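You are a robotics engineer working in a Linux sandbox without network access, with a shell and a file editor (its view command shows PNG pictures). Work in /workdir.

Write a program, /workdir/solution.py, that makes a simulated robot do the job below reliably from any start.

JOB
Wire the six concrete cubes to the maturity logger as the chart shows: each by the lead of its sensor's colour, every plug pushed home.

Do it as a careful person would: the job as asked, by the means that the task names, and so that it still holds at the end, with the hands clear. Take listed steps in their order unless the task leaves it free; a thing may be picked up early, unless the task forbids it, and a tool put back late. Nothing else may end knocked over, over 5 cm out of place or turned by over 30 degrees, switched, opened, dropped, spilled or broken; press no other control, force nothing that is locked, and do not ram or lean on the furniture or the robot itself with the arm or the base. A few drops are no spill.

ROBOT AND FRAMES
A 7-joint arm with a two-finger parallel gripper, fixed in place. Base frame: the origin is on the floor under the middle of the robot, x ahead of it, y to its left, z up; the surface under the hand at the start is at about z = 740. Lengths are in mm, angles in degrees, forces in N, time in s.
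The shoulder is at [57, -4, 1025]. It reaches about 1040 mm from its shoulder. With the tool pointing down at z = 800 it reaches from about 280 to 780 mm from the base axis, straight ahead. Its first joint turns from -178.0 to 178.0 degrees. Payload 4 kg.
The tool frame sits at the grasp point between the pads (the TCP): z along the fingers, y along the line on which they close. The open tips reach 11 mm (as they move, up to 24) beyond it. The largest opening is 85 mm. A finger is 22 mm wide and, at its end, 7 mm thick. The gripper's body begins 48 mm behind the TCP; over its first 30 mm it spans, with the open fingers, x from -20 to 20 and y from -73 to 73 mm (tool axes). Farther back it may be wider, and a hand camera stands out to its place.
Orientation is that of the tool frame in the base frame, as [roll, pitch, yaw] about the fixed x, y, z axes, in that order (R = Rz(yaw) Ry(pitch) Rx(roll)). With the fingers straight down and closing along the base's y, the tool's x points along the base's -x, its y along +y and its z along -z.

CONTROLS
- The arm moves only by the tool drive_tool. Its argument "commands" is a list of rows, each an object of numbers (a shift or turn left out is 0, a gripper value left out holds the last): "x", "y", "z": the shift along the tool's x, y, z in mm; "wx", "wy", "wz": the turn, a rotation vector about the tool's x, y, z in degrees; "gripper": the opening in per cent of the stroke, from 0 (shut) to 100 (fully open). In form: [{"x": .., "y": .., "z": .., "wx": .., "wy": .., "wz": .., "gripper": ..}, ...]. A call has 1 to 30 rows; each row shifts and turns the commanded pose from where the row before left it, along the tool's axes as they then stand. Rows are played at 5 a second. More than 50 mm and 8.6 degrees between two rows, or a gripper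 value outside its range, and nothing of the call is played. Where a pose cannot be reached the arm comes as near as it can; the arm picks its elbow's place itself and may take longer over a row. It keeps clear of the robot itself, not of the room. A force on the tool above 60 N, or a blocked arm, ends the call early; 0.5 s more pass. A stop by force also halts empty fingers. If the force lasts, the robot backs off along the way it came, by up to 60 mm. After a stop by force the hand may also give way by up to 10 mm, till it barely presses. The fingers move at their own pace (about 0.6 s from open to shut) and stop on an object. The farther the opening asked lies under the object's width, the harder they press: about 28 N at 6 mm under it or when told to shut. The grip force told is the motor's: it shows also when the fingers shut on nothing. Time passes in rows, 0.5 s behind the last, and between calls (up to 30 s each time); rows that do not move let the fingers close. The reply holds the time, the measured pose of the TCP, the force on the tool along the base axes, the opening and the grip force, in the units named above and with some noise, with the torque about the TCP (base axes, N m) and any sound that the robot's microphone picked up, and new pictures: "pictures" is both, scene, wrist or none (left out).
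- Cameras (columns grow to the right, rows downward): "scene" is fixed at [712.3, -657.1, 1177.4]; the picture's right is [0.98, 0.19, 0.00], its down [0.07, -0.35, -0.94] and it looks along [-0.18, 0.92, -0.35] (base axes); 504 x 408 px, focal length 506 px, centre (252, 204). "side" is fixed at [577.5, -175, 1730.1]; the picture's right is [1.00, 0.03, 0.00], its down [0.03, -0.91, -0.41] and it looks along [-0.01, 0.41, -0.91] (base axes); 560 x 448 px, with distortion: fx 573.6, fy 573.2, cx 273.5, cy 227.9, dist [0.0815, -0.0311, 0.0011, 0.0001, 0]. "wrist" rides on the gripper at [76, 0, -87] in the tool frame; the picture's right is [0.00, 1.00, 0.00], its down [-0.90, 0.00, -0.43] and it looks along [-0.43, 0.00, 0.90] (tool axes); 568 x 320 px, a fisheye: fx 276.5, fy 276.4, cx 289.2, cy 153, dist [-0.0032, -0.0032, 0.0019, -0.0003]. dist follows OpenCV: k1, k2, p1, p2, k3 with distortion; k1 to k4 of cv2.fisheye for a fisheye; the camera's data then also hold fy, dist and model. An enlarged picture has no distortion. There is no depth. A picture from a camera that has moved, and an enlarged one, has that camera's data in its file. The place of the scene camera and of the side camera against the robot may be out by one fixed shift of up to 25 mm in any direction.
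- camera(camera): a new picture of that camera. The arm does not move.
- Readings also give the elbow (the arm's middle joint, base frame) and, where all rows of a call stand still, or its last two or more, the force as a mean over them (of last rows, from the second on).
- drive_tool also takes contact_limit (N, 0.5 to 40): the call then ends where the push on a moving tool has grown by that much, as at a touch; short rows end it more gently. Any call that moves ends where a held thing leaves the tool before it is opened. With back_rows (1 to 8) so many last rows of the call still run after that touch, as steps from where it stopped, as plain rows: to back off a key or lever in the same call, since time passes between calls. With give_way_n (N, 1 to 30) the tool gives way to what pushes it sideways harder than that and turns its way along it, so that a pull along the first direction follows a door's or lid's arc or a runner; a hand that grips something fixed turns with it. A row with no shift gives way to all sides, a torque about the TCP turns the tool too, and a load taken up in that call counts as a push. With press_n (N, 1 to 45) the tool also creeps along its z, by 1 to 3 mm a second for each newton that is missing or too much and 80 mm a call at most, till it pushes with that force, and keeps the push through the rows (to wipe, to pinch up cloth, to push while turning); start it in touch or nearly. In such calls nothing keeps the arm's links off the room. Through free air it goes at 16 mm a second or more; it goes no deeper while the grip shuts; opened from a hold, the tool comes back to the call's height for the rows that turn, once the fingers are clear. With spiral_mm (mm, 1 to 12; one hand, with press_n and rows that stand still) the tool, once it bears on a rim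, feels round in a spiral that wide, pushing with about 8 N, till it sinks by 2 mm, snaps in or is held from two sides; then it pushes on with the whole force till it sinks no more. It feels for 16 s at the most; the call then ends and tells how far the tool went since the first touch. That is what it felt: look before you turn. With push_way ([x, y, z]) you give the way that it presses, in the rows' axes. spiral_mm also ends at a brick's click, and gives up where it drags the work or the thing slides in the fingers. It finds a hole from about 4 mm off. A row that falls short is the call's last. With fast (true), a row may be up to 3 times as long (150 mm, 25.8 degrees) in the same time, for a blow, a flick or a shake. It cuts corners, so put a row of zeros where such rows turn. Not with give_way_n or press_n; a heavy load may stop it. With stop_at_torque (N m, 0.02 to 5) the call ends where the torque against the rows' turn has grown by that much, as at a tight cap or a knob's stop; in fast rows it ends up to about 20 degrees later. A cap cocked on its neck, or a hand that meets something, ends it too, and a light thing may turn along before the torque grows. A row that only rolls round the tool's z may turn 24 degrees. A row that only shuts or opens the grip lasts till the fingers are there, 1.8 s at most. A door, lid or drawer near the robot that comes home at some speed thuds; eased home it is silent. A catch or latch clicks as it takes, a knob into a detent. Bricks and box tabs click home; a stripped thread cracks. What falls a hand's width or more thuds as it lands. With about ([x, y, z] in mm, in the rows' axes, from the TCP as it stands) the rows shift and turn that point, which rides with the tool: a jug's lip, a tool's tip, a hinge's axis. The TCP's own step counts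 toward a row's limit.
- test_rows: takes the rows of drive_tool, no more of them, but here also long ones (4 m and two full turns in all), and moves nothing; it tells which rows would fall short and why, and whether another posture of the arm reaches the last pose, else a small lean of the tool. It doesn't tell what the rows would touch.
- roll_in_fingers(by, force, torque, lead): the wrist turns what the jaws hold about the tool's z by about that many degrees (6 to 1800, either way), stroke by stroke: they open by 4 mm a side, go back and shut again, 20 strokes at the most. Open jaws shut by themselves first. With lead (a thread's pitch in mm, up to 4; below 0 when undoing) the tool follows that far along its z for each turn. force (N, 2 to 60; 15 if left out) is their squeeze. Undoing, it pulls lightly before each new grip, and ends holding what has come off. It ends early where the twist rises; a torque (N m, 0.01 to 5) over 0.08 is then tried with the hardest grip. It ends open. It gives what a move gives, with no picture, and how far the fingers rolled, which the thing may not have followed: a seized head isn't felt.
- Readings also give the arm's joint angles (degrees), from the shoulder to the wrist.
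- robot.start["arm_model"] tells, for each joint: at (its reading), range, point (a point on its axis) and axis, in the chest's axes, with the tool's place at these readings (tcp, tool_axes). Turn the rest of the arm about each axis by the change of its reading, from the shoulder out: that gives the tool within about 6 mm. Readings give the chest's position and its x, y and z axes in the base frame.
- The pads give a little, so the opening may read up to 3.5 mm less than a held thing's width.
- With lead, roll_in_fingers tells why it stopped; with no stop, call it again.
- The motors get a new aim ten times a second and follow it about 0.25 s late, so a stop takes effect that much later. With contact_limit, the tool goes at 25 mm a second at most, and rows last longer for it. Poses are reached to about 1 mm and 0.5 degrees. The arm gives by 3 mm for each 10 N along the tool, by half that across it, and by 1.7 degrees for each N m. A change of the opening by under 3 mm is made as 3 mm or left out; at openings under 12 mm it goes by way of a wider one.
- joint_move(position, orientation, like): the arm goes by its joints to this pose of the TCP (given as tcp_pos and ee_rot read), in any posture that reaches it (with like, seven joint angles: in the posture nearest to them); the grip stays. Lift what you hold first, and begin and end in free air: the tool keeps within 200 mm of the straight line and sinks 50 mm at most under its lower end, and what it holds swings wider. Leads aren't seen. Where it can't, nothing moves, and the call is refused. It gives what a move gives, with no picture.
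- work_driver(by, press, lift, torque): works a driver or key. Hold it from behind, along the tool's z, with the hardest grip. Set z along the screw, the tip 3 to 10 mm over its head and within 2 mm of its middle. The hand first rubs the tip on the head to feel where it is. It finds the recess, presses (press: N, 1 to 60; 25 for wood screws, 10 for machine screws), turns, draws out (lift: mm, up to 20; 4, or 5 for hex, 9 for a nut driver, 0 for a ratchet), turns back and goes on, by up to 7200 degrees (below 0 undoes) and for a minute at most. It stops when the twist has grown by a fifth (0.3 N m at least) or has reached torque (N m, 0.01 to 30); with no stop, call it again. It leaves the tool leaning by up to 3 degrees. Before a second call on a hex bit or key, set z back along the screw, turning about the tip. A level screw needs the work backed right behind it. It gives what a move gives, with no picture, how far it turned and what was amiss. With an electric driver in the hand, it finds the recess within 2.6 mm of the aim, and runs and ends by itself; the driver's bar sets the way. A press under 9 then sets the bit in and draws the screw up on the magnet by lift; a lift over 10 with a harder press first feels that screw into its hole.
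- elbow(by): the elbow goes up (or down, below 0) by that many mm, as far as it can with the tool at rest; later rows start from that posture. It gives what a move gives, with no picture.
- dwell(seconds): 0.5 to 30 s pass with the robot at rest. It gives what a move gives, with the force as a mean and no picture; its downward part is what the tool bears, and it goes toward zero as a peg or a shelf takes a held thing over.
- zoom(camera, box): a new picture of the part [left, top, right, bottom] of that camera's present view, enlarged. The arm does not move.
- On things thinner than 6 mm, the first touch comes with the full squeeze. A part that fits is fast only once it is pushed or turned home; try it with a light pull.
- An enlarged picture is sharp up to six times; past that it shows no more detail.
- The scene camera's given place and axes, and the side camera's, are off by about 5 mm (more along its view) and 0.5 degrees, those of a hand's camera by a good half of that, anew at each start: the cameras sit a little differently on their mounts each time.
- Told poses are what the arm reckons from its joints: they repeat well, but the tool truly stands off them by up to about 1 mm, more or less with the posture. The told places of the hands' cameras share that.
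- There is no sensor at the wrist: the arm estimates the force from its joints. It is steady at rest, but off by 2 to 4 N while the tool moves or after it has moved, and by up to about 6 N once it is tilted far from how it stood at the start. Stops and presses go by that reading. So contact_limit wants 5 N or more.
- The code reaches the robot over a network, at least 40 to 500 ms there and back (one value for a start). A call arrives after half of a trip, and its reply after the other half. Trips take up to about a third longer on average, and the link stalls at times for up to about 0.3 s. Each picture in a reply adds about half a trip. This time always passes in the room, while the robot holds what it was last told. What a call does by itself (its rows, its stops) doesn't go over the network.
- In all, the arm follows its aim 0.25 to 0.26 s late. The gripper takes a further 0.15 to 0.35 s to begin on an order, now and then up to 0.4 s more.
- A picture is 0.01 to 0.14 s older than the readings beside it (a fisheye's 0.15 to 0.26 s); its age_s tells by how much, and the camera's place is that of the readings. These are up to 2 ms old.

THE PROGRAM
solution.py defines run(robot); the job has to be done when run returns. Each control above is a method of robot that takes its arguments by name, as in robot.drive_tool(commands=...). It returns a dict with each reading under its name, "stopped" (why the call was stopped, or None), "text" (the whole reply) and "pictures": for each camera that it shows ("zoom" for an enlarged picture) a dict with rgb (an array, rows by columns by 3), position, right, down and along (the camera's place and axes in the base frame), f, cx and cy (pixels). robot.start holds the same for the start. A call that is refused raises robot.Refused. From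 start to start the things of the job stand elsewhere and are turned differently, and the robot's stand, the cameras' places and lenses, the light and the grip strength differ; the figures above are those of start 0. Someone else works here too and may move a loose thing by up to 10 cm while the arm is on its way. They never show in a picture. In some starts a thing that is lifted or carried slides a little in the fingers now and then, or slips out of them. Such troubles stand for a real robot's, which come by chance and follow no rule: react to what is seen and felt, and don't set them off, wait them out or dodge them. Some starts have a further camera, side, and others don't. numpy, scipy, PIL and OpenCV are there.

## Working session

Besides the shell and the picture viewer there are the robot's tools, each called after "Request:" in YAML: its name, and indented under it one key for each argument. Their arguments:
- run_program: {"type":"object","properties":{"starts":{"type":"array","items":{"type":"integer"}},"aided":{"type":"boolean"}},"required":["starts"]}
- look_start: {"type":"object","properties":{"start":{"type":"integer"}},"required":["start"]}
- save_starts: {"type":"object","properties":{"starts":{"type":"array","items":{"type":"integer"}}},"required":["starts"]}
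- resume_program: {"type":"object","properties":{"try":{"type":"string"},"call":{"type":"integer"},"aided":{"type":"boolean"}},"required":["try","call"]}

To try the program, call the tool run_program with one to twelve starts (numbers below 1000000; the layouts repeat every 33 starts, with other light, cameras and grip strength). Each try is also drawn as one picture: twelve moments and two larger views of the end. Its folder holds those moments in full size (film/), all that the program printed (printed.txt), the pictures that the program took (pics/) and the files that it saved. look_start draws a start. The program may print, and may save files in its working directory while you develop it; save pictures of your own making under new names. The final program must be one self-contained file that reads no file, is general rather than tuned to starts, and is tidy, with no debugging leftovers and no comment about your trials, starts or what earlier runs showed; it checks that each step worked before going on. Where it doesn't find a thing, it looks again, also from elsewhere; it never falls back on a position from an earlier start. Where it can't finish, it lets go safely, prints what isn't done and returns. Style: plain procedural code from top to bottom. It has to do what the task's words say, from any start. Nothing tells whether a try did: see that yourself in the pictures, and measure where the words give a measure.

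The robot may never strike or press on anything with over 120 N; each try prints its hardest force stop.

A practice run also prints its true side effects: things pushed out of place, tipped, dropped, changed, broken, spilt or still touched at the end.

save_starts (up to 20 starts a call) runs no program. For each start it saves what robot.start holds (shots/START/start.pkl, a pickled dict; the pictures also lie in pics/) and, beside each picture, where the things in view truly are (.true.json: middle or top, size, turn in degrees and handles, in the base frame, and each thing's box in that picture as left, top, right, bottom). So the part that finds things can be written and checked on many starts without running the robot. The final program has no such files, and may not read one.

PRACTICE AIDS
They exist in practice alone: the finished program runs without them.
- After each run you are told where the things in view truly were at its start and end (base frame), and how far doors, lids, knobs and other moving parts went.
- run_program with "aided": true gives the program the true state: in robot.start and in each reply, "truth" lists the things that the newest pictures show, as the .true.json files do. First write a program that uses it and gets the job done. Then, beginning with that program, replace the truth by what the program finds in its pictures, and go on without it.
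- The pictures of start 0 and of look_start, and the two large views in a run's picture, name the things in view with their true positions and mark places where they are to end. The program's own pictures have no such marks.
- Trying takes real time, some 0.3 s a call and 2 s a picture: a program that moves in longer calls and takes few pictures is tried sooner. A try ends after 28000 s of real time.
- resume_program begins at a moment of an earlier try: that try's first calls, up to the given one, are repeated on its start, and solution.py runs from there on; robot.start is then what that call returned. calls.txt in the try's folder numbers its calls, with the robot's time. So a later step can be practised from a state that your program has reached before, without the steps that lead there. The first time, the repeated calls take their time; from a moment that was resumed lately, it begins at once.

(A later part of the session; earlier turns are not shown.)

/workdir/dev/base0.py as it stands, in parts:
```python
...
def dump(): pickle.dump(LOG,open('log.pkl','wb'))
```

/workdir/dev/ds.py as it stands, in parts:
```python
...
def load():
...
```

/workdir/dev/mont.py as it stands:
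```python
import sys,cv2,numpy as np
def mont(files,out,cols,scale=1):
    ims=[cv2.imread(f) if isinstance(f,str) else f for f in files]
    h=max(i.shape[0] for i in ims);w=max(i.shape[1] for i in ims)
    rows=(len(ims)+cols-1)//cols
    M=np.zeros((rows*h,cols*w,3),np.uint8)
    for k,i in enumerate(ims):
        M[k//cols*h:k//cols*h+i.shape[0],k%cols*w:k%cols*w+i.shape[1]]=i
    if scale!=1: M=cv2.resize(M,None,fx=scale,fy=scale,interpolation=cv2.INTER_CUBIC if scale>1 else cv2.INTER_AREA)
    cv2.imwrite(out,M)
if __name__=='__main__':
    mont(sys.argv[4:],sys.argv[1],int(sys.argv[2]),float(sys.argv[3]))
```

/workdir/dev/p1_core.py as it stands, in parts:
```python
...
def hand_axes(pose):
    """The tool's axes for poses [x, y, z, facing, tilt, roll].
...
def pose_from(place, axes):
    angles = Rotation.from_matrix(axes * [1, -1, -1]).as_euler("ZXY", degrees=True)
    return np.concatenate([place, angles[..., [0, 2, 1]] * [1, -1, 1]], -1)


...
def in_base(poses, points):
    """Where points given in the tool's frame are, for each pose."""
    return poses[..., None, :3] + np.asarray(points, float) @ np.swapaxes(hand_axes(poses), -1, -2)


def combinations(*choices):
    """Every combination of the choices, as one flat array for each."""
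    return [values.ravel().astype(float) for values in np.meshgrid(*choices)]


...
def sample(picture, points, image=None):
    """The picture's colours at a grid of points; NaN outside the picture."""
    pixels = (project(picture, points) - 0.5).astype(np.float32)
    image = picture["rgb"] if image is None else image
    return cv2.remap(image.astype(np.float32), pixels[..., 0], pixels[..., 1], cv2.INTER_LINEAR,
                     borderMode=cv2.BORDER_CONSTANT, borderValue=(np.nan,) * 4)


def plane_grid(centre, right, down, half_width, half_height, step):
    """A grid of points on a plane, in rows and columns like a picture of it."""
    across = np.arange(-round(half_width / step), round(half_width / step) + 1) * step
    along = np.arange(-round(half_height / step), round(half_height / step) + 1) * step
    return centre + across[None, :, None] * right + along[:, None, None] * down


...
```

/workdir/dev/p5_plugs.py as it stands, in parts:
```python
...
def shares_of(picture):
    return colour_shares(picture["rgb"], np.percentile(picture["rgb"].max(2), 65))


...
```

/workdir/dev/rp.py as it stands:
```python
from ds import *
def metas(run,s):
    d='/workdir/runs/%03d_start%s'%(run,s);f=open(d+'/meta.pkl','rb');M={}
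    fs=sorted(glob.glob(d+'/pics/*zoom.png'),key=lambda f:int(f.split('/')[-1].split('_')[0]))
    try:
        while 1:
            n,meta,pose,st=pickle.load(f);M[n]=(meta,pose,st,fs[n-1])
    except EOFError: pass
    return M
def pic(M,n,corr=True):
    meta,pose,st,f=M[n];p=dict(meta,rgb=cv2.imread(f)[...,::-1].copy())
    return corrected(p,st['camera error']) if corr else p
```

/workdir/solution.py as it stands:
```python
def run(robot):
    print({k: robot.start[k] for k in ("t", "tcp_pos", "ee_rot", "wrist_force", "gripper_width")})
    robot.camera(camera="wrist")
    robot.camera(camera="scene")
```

Request:
resume_program:
  try: "031_start235"
  call: 218

```text
start 235: the program ran to its end; ended at 503 s after 2 calls; force stops 0; side effects: ml purple lead a is still touched; ml blue lead is still touched; picture: runs/032_start235/film.png
truly, at the start (base frame, mm): green probe lead middle [520.0, -24.0, 743.0]; green probe plug middle [492.0, -212.0, 746.0], turned -3.0 degrees; green probe plug middle [525.0, -183.0, 746.0], turned -6.0 degrees; red probe lead middle [604.0, -563.0, 742.0]; red probe plug middle [583.0, -386.0, 746.0], turned -20.0 degrees; red probe plug middle [616.0, -398.0, 746.0], turned -20.0 degrees; white probe lead middle [559.0, -104.0, 744.0]; white probe plug middle [533.0, -262.0, 746.0], turned -3.0 degrees; white probe plug middle [567.0, -294.0, 746.0], turned -1.0 degrees; blue probe lead middle [449.0, -571.0, 742.0]; blue probe plug middle [461.0, -395.0, 746.0], turned 170.0 degrees; blue probe plug middle [495.0, -400.0, 746.0], turned 170.0 degrees; yellow probe lead middle [587.0, -49.0, 745.0]; yellow probe plug middle [620.0, -216.0, 746.0], turned -156.0 degrees; yellow probe plug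 middle [663.0, -214.0, 746.0], turned -155.0 degrees; purple probe lead middle [521.0, -681.0, 742.0]
truly, at the end (base frame, mm): green probe lead middle [520.0, -24.0, 743.0]; green probe plug middle [492.0, -212.0, 746.0], turned -3.0 degrees; green probe plug middle [525.0, -183.0, 746.0], turned -6.0 degrees; red probe lead middle [604.0, -563.0, 742.0]; red probe plug middle [583.0, -386.0, 746.0], turned -20.0 degrees; red probe plug middle [616.0, -398.0, 746.0], turned -20.0 degrees; white probe lead middle [559.0, -104.0, 744.0]; white probe plug middle [533.0, -262.0, 746.0], turned -3.0 degrees; white probe plug middle [567.0, -294.0, 746.0], turned -1.0 degrees; blue probe lead middle [518.0, -339.0, 816.0]; blue probe plug middle [370.0, -321.0, 804.0], turned 16.0 degrees; blue probe plug middle [434.0, -482.0, 880.0], turned -4.0 degrees; yellow probe lead middle [587.0, -49.0, 745.0]; yellow probe plug middle [620.0, -216.0, 746.0], turned -156.0 degrees; yellow probe plug middle [663.0, -214.0, 746.0], turned -155.0 degrees; purple probe lead middle [501.0, -513.0, 746.0]
{'t': 502.1, 'tcp_pos': [619.1, -290.1, 783.2], 'ee_rot': [179.9, 0.5, 58.2], 'wrist_force': [-6.1, -5.3, 4.1], 'gripper_width': 11.5}
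```

```bash
cd /workdir; cp old/final1.py solution.py; ls runs/032_start235/pics | tail -6; cd dev; python3 - <<'E'
import glob
from mont import mont
fs=sorted(glob.glob('/workdir/runs/032_start235/pics/*.png'),key=lambda f:int(f.split('/')[-1].split('_')[0]))[-2:]
mont(fs,'a.png',2,1.6)
E
```

```text
259_wrist.json
259_wrist.png
260_scene.json
260_scene.png
```

View /workdir/dev/a.png

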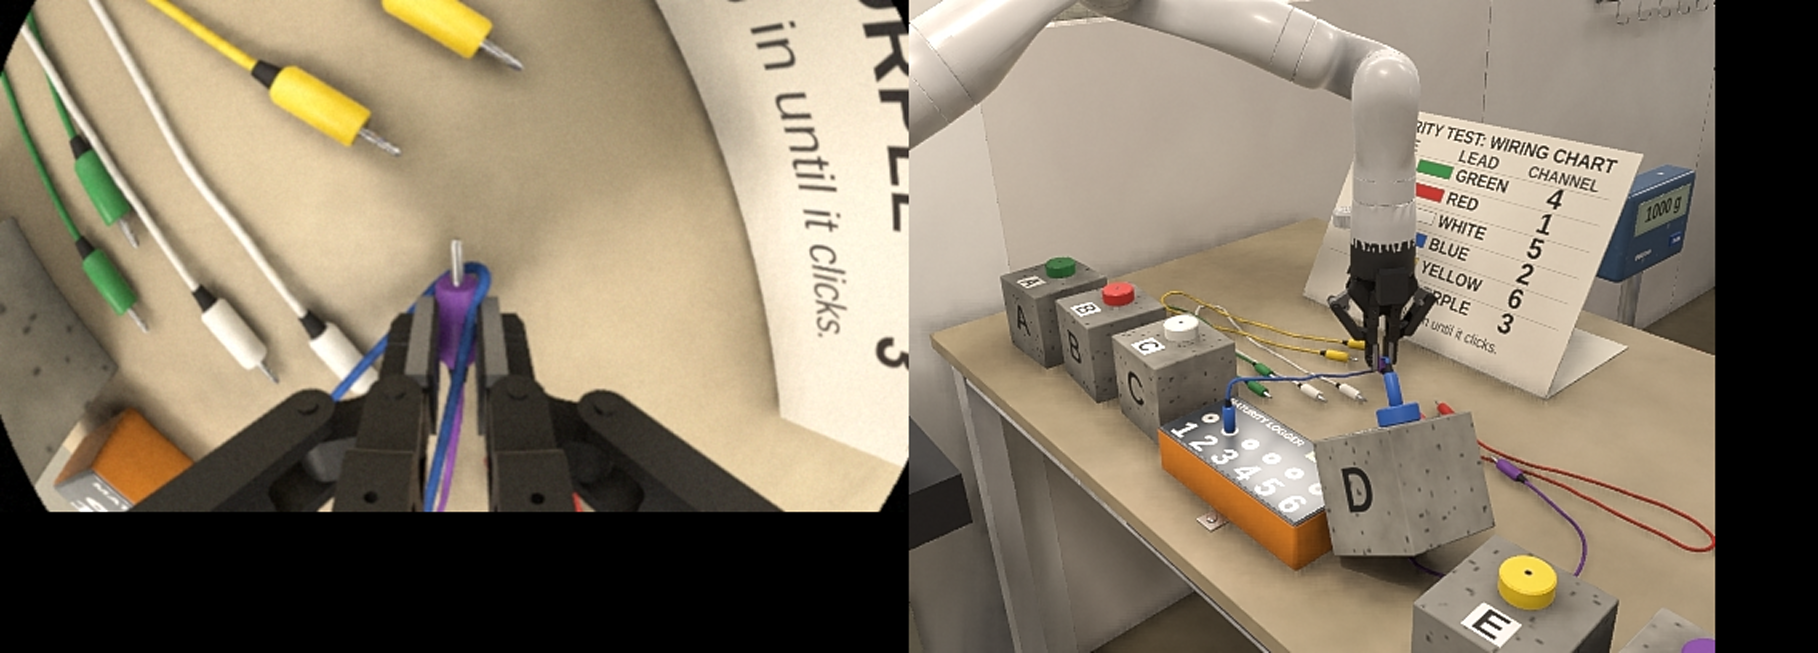

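```bash
cd /workdir; cat dev/t34.py | head -40; cat dev/ed.py; cat > dev/hk.py <<'E'
import sys,glob,pickle,cv2,numpy as np
sys.path.insert(0,'/workdir'); sys.path.insert(0,'/workdir/dev'); sys.dont_write_bytecode=True
import solution as s
from mont import mont
def items(run):
    fs=sorted(glob.glob(run+'/pics/*zoom.png'),key=lambda f:int(f.split('/')[-1].split('_')[0]))
    out=[]
    with open(run+'/meta.pkl','rb') as f:
        while True:
            try: out.append(pickle.load(f))
            except EOFError: break
    return [(fn,*m) for fn,m in zip(fs,out)]
def grips(run):
    log=open(run+'/log.txt').read().splitlines()
    ns={int(l.split()[1][1:]) for l in log if l.split()[2] in('grip','hole')}
    for fn,n,meta,pose,state in items(run):
        if n in ns: yield fn,dict(meta,rgb=cv2.imread(fn)[...,::-1].copy()),pose,state
if __name__=='__main__':
    ims=[]
    for run in sorted(glob.glob('/workdir/runs/030_start*')):
        for fn,p,pose,st in grips(run):
            g=s.plane_grid(np.array([11,0,0.]),np.array([0,1,0.]),np.array([0,0,-1.]),60,60,0.25)
            ims.append(s.sample(p,g@s.hand_axes(pose).T+pose[:3]))
    ims=np.array(ims); print(ims.shape)
    v=ims.max(3); 
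    a=np.nan_to_num(np.nanmedian(ims,0)).astype(np.uint8)[...,::-1].copy(); b=np.nan_to_num(np.nanpercentile(v,97,0)).astype(np.uint8); b=cv2.cvtColor(b,cv2.COLOR_GRAY2BGR)
    for im in(a,b):
        for k in range(0,481,40): cv2.line(im,(k,0),(k,480),(0,0,255) if k==240 else (0,160,0),1); cv2.line(im,(0,k),(480,k),(0,0,255) if k==240 else (0,160,0),1)
    mont([a,b],'/workdir/dev/a.png',2,1.5)
E
python3 dev/hk.py 2>&1 | grep -v Warn
```

```text
from rp import *
import time
def job_at(M,n):
    meta,pose,st,_=M[n];job=dict(st,missed=[])
    job['reading']={'tcp_pos':pose[:3],'ee_rot':Rotation.from_matrix(hand_axes(pose)).as_euler('xyz',degrees=True),'t':0}
    return job
def draw(p,plug,near,grasp,txt,half=75,sc=2.0):
    g=top_grid(np.array([*plug['place'][:2],plug['place'][2]-3]),half,1/sc)
    im=u8(sample(p,g));px=lambda q:(int(round((q[0]-g[0,0,0])*sc)),int(round((g[0,0,1]-q[1])*sc)))
    for key,col in(('others',(0,0,0)),('plugs',(255,0,255))):
        m=np.uint8(gaps_at(near[key],g)<0.5);cs,_=cv2.findContours(m,cv2.RETR_LIST,cv2.CHAIN_APPROX_NONE);cv2.drawContours(im,cs,-1,col,1)
    for q in near['covers']: cv2.circle(im,px(q),1,(255,255,0),-1)
    for q in near['lead'][0]: cv2.circle(im,px(q),2,(0,128,255),-1)
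    if grasp:
        for sy in(-1,1):
            o=grasp['opening']/2;c=in_base(grasp['pose'],[[x,sy*y,PAD_END] for x,y in((-11,o),(11,o),(11,o+7),(-11,o+7))])
            cv2.polylines(im,[np.array([px(q) for q in c])],True,(0,0,255),1)
    cv2.putText(im,txt,(2,14),0,0.5,(200,0,0),2);return im
if __name__=='__main__':
  ims=[];cnt={};T=[]
  for d in sorted(glob.glob('runs/020_start*')):
    s=d.split('start')[1]
    if len(sys.argv)>1 and s not in sys.argv[1:]: continue
    M=metas(20,s);L=[l.replace(', ',',').split() for l in open(d+'/log.txt')]
    for i,w in enumerate(L):
        if w[2]=='==': col,end=w[3:5]
        if w[2]=='near' and w[3]!='[]' and L[i+1][2]=='take':
            if s=='17' and int(w[1][1:])>85: continue
            n=int(w[1][1:]);job=job_at(M,n);p=pic(M,n);pose=M[n][1]
            c=in_base(pose,[[0,0,20]])[0];c[2]=PLUG_Z
            pl=loose_plugs(job,p,col,c,50,0.36)
            if not pl: print(s,n,'none');continue
            plug=min(pl,key=lambda q:np.linalg.norm(q['place']-c))
            t=time.time();near=surroundings(p,plug);g=grasp_for(job,plug,p);T.append(time.time()-t)
            tk=L[i+1];old='plugging' if tk[3]=='True' else 'fetching';k=g and g['kind']
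            bad=not 9<float(tk[7])<13.5
            key=(old,k,bad);cnt[key]=cnt.get(key,0)+1
            if k!=old or len(near['covers']) or bad:
                ims.append(draw(p,plug,near,g,'%s#%d %s %s>%s %d t%.0f w%.0f'%(s,n,col[0],old[0],k and k[0],g['cost'] if g else 0,float(tk[5]),float(tk[7]))))
  print(cnt,np.mean(T),len(ims));mont(ims,'dev/a.png',6)
def sub(path, old, new):
    s=open(path).read()
    assert s.count(old)==1,(path,old[:50],s.count(old))
    open(path,'w').write(s.replace(old,new))
def between(path, a, b, new):
    s=open(path).read();i=s.index(a);j=s.index(b,i) if b else len(s)
    open(path,'w').write(s[:i]+new+s[j:])
P1,P2,P3,P4,P5,P6,P7,P8=['/workdir/dev/'+n for n in('p1_core.py','p2_see.py','p3_things.py','p4_chart.py','p5_plugs.py','p6_survey.py','p7_pick.py','p8_plug.py')]
```

View /workdir/dev/a.png

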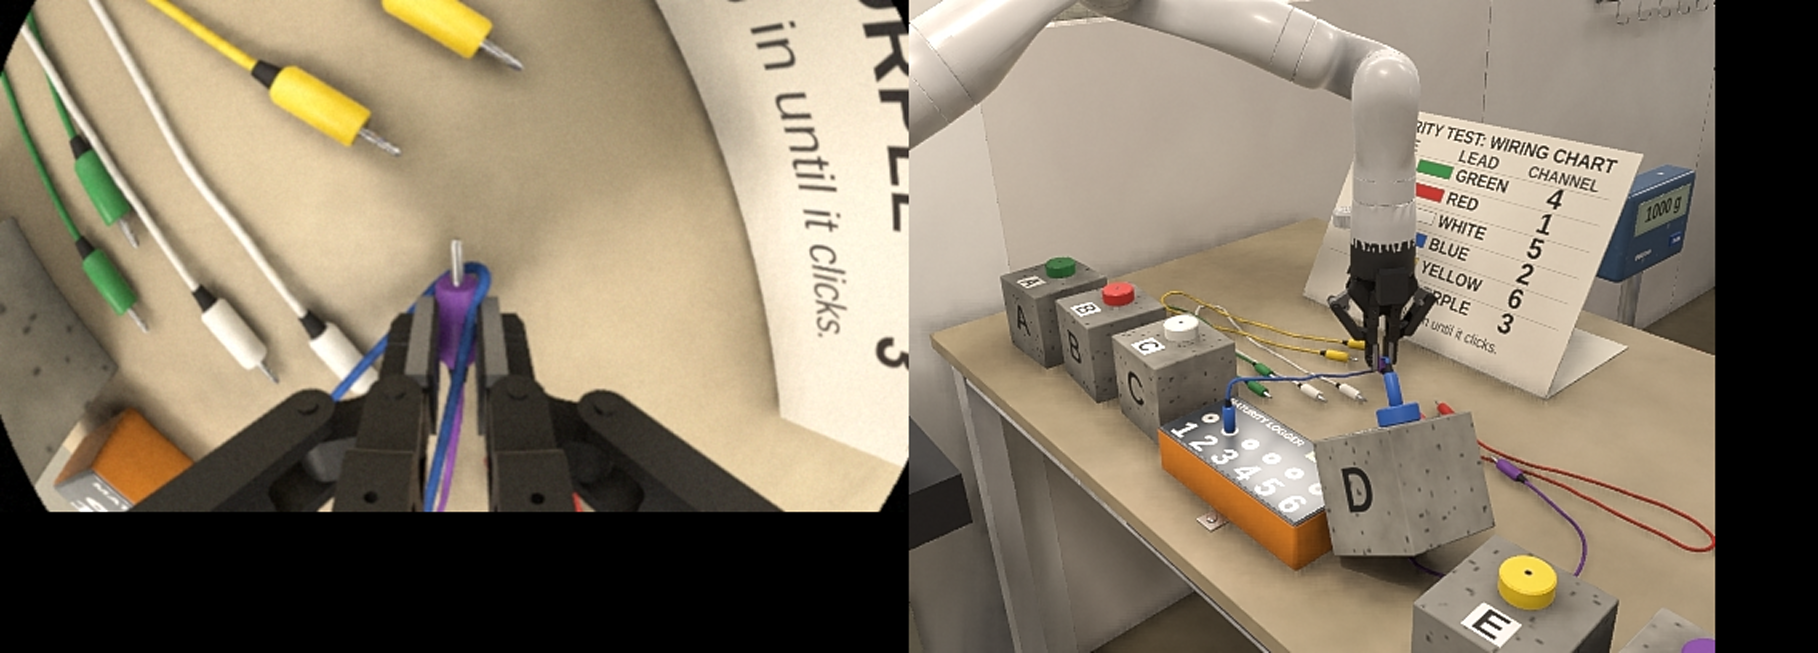

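```bash
cd /workdir; sed -i "s/030_start\*/030_start1[02]*/; s/60,60,0.25)/60,60,0.5)/; s/for im in(a,b):/a,b=[cv2.resize(i,(481,481)) for i in(a,b)]\n    for im in(a,b):/" dev/hk.py; python3 -W ignore dev/hk.py; echo rc $?; free -m | head -2
```

```text
(218, 241, 241, 3)
rc 0
               total        used        free      shared  buff/cache   available
Mem:            3984         358        3439          13         410        3626
```

View /workdir/dev/a.png

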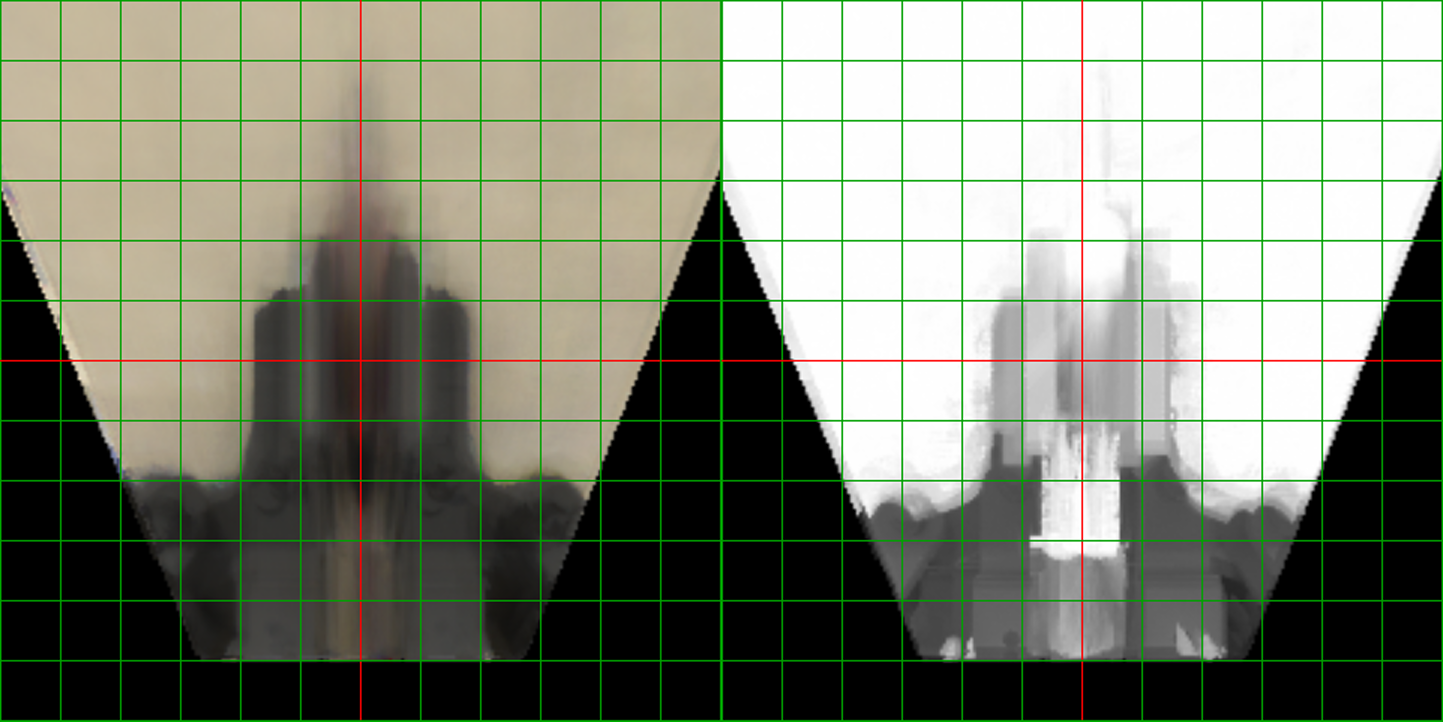

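```bash
cd /workdir; cat > dev/hk2.py <<'E'
from hk import *
import json
def areas(p,pose):
    y,z=s.combinations(np.arange(-14,15),np.arange(-42,21))
    keep=(np.abs(y)<8)|(z<10)
    pts=s.in_base(pose,np.c_[0*y+11,y,z][keep])[None]
    sh=s.shares_of(p)
    return {c:int((s.sample(p,pts,sh[c])>0.5).sum()) for c in s.COLOURS}
if __name__=='__main__':
    rec=[]
    for run in sorted(glob.glob('/workdir/runs/030_start*')+glob.glob('/workdir/runs/027_start*')):
        cur={};col=None
        for l in open(run+'/log.txt'):
            w=l.split()
            if w[2]=='==': col=w[3]
            cur[int(w[1][1:])]=col if w[2] in('grip','hole') else cur.get(int(w[1][1:]))
        for fn,n,meta,pose,st in items(run):
            if not cur.get(n): continue
            p=dict(meta,rgb=cv2.imread(fn)[...,::-1].copy())
            a=areas(p,pose)
            for c in s.COLOURS:
                if c!=cur[n]: rec.append((a[c],c,fn,all(st['rises'][c,e]<np.inf for e in s.ENDS)))
    pickle.dump(rec,open('/workdir/dev/hk.pkl','wb'))
    for c in s.COLOURS:
        v=np.array([r[0] for r in rec if r[1]==c and r[3]]); print(c,len(v),[(t,int((v>t).sum())) for t in(10,25,40,60,100)])
    top=sorted([r for r in rec if r[3]],reverse=True)[:48]
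    ims=[]
    for a,c,fn,conn in top:
        i=cv2.resize(cv2.imread(fn),(220,220),interpolation=cv2.INTER_AREA);cv2.putText(i,'%d %s %s'%(a,c[0],fn.split('/')[3].replace('_start','/')),(3,16),0,0.55,(0,0,255),2);ims.append(i)
    mont(ims,'/workdir/dev/a.png',8)
E
cd dev; python3 -W ignore hk2.py; python3 -W ignore - <<'E'
from hk2 import *
from scipy.spatial.transform import Rotation
f='/workdir/runs/032_start235/pics/259_wrist'
m=json.load(open(f+'.json'));m['rgb']=cv2.imread(f+'.png')[...,::-1].copy()
pose=s.pose_from([619.1,-290.1,783.2],Rotation.from_euler('xyz',[179.9,.5,58.2],degrees=True).as_matrix())
print(areas(m,pose))
E
```

```text
red 152 [(10, 1), (25, 0), (40, 0), (60, 0), (100, 0)]
yellow 162 [(10, 2), (25, 0), (40, 0), (60, 0), (100, 0)]
green 305 [(10, 1), (25, 0), (40, 0), (60, 0), (100, 0)]
blue 614 [(10, 25), (25, 5), (40, 5), (60, 5), (100, 3)]
purple 373 [(10, 2), (25, 0), (40, 0), (60, 0), (100, 0)]
white 406 [(10, 386), (25, 366), (40, 343), (60, 287), (100, 227)]
{'red': 0, 'yellow': 0, 'green': 0, 'blue': 124, 'purple': 193, 'white': 2}
```

View /workdir/dev/a.png

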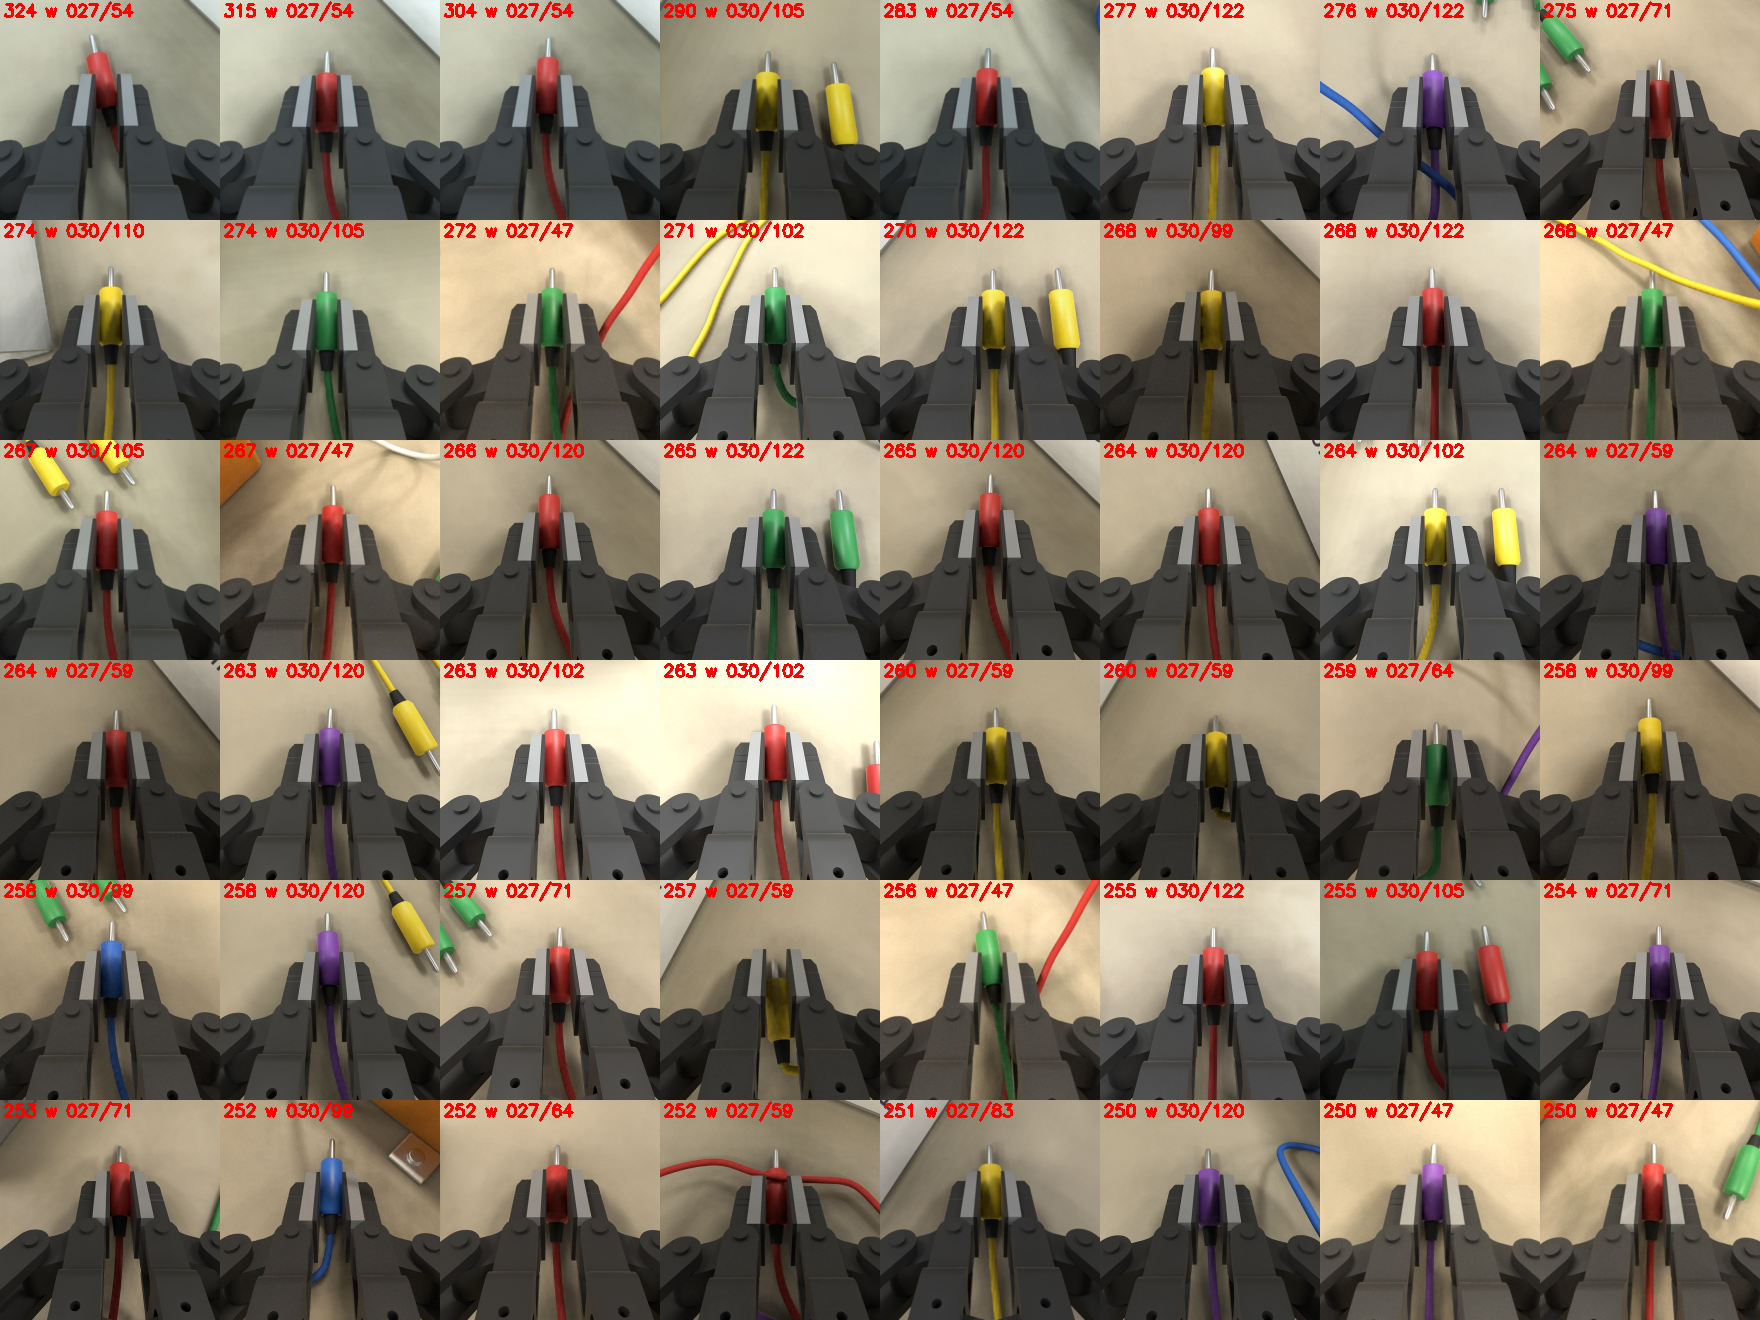

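```bash
cd /workdir/dev; python3 - <<'E'
s=open('hk2.py').read()
s=s.replace("y,z=s.combinations(np.arange(-14,15),np.arange(-42,21))","y,z=s.combinations(np.arange(-15,16),np.arange(-42,21))").replace("keep=(np.abs(y)<8)|(z<10)","keep=(np.abs(y)<6)|(z<-19)").replace("[:48]","[:32]").replace("w[2] in('grip','hole')","w[2] in('grip',)").replace("glob.glob('/workdir/runs/027_start*')","glob.glob('/workdir/runs/02[37]_start*')")
open('hk2.py','w').write(s)
E
python3 -W ignore hk2.py; python3 -W ignore - <<'E'
from hk2 import *
from scipy.spatial.transform import Rotation
f='/workdir/runs/032_start235/pics/259_wrist'
m=json.load(open(f+'.json'));m['rgb']=cv2.imread(f+'.png')[...,::-1].copy()
pose=s.pose_from([619.1,-290.1,783.2],Rotation.from_euler('xyz',[179.9,.5,58.2],degrees=True).as_matrix())
print(areas(m,pose))
E
```

```text
{'red': 0, 'yellow': 0, 'green': 0, 'blue': 122, 'purple': 184, 'white': 2}Traceback (most recent call last):
  File "/workdir/dev/hk2.py", line 22, in <module>
    if c!=cur[n]: rec.append((a[c],c,fn,all(st['rises'][c,e]<np.inf for e in s.ENDS)))
                                        ~~~^^^^^^^^^^^^^^^^^^^^^^^^^^^^^^^^^^^^^^^^^
  File "/workdir/dev/hk2.py", line 22, in <genexpr>
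    if c!=cur[n]: rec.append((a[c],c,fn,all(st['rises'][c,e]<np.inf for e in s.ENDS)))
                                            ~~^^^^^^^^^
KeyError: 'rises'
```

View /workdir/dev/a.png

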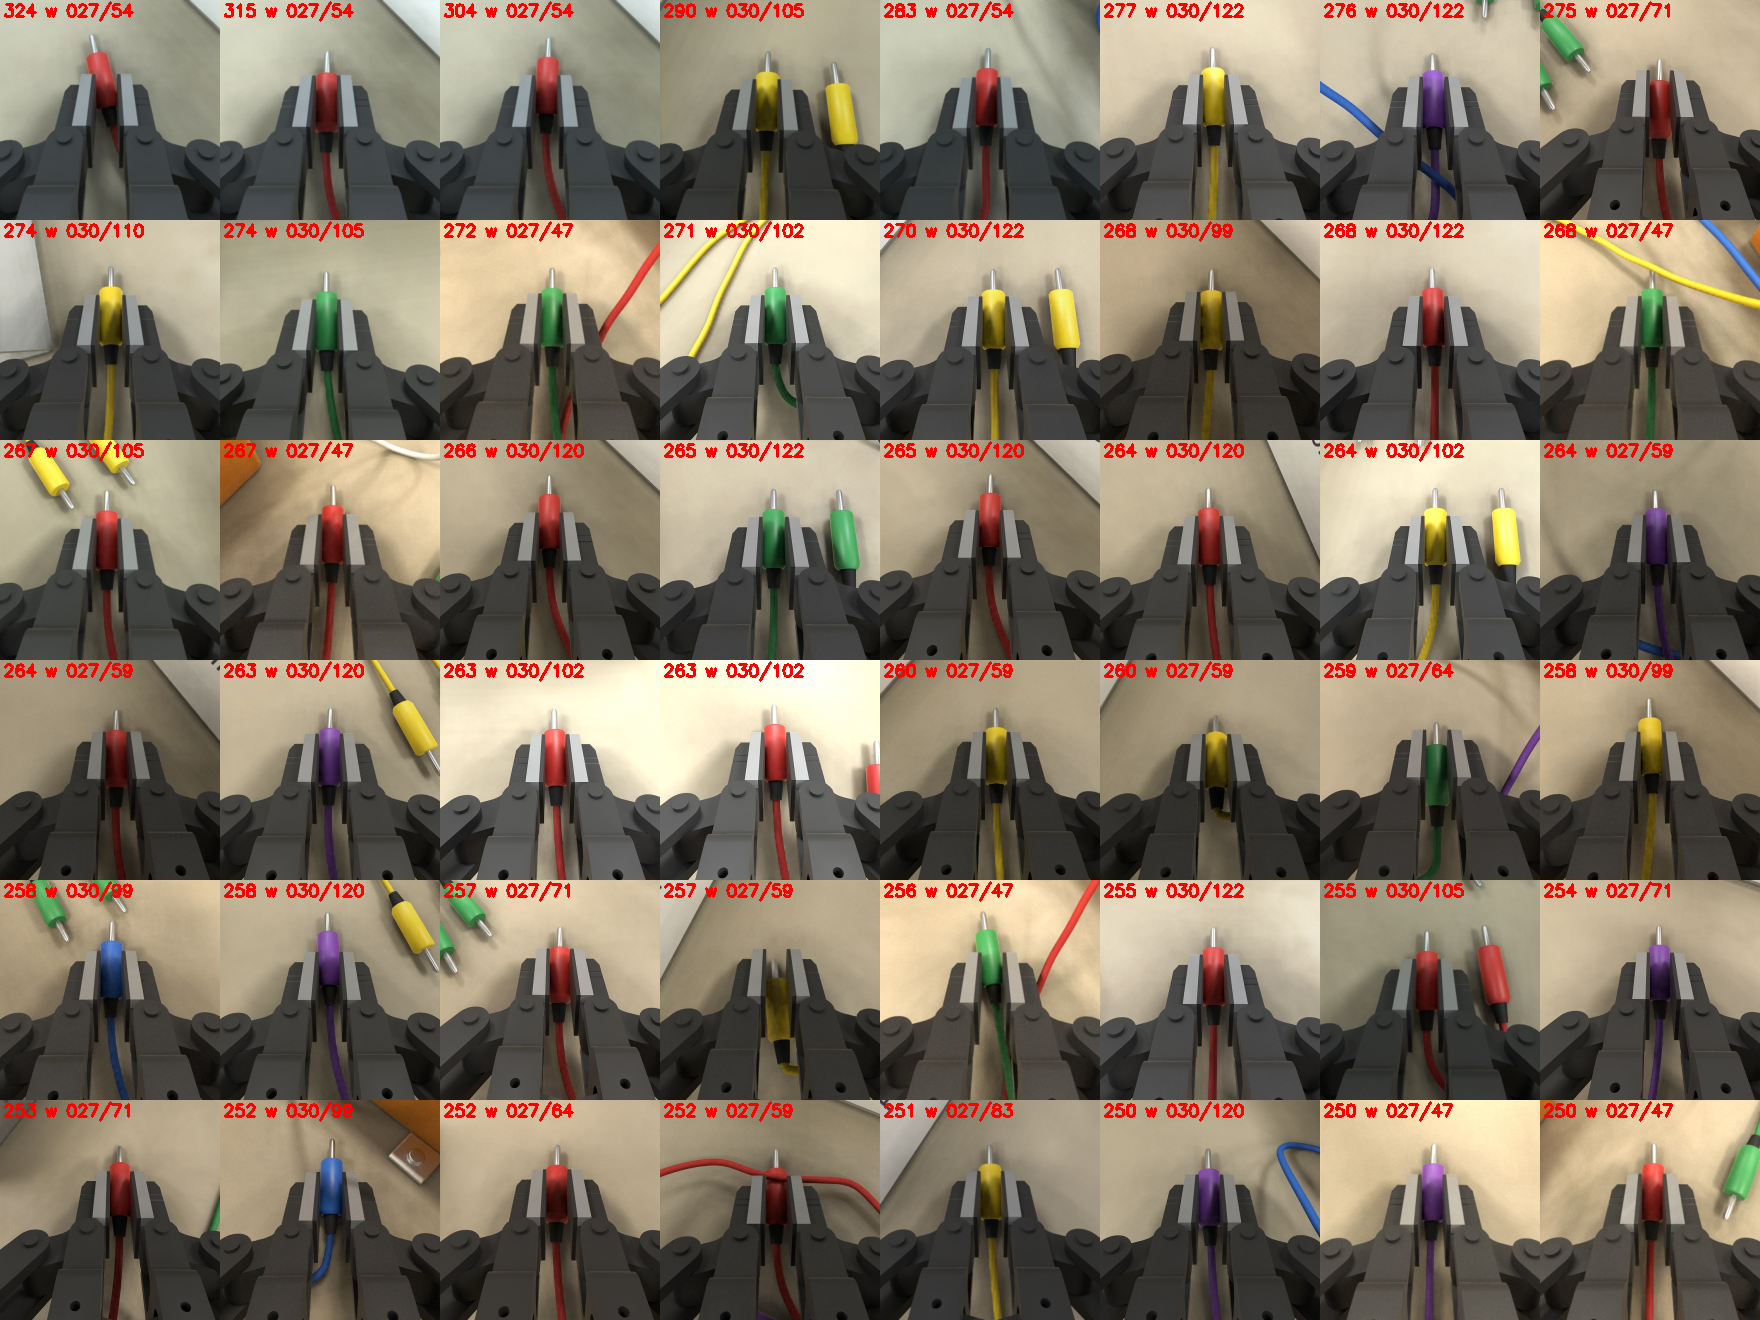

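```bash
cd /workdir/dev; sed -i "s/02\[37\]_start/027_start/" hk2.py; python3 -W ignore hk2.py; echo rc $?
```

```text
red 93 [(10, 1), (25, 0), (40, 0), (60, 0), (100, 0)]
yellow 100 [(10, 0), (25, 0), (40, 0), (60, 0), (100, 0)]
green 179 [(10, 0), (25, 0), (40, 0), (60, 0), (100, 0)]
blue 358 [(10, 7), (25, 5), (40, 5), (60, 5), (100, 0)]
purple 219 [(10, 0), (25, 0), (40, 0), (60, 0), (100, 0)]
white 238 [(10, 74), (25, 66), (40, 37), (60, 32), (100, 15)]
rc 0
```

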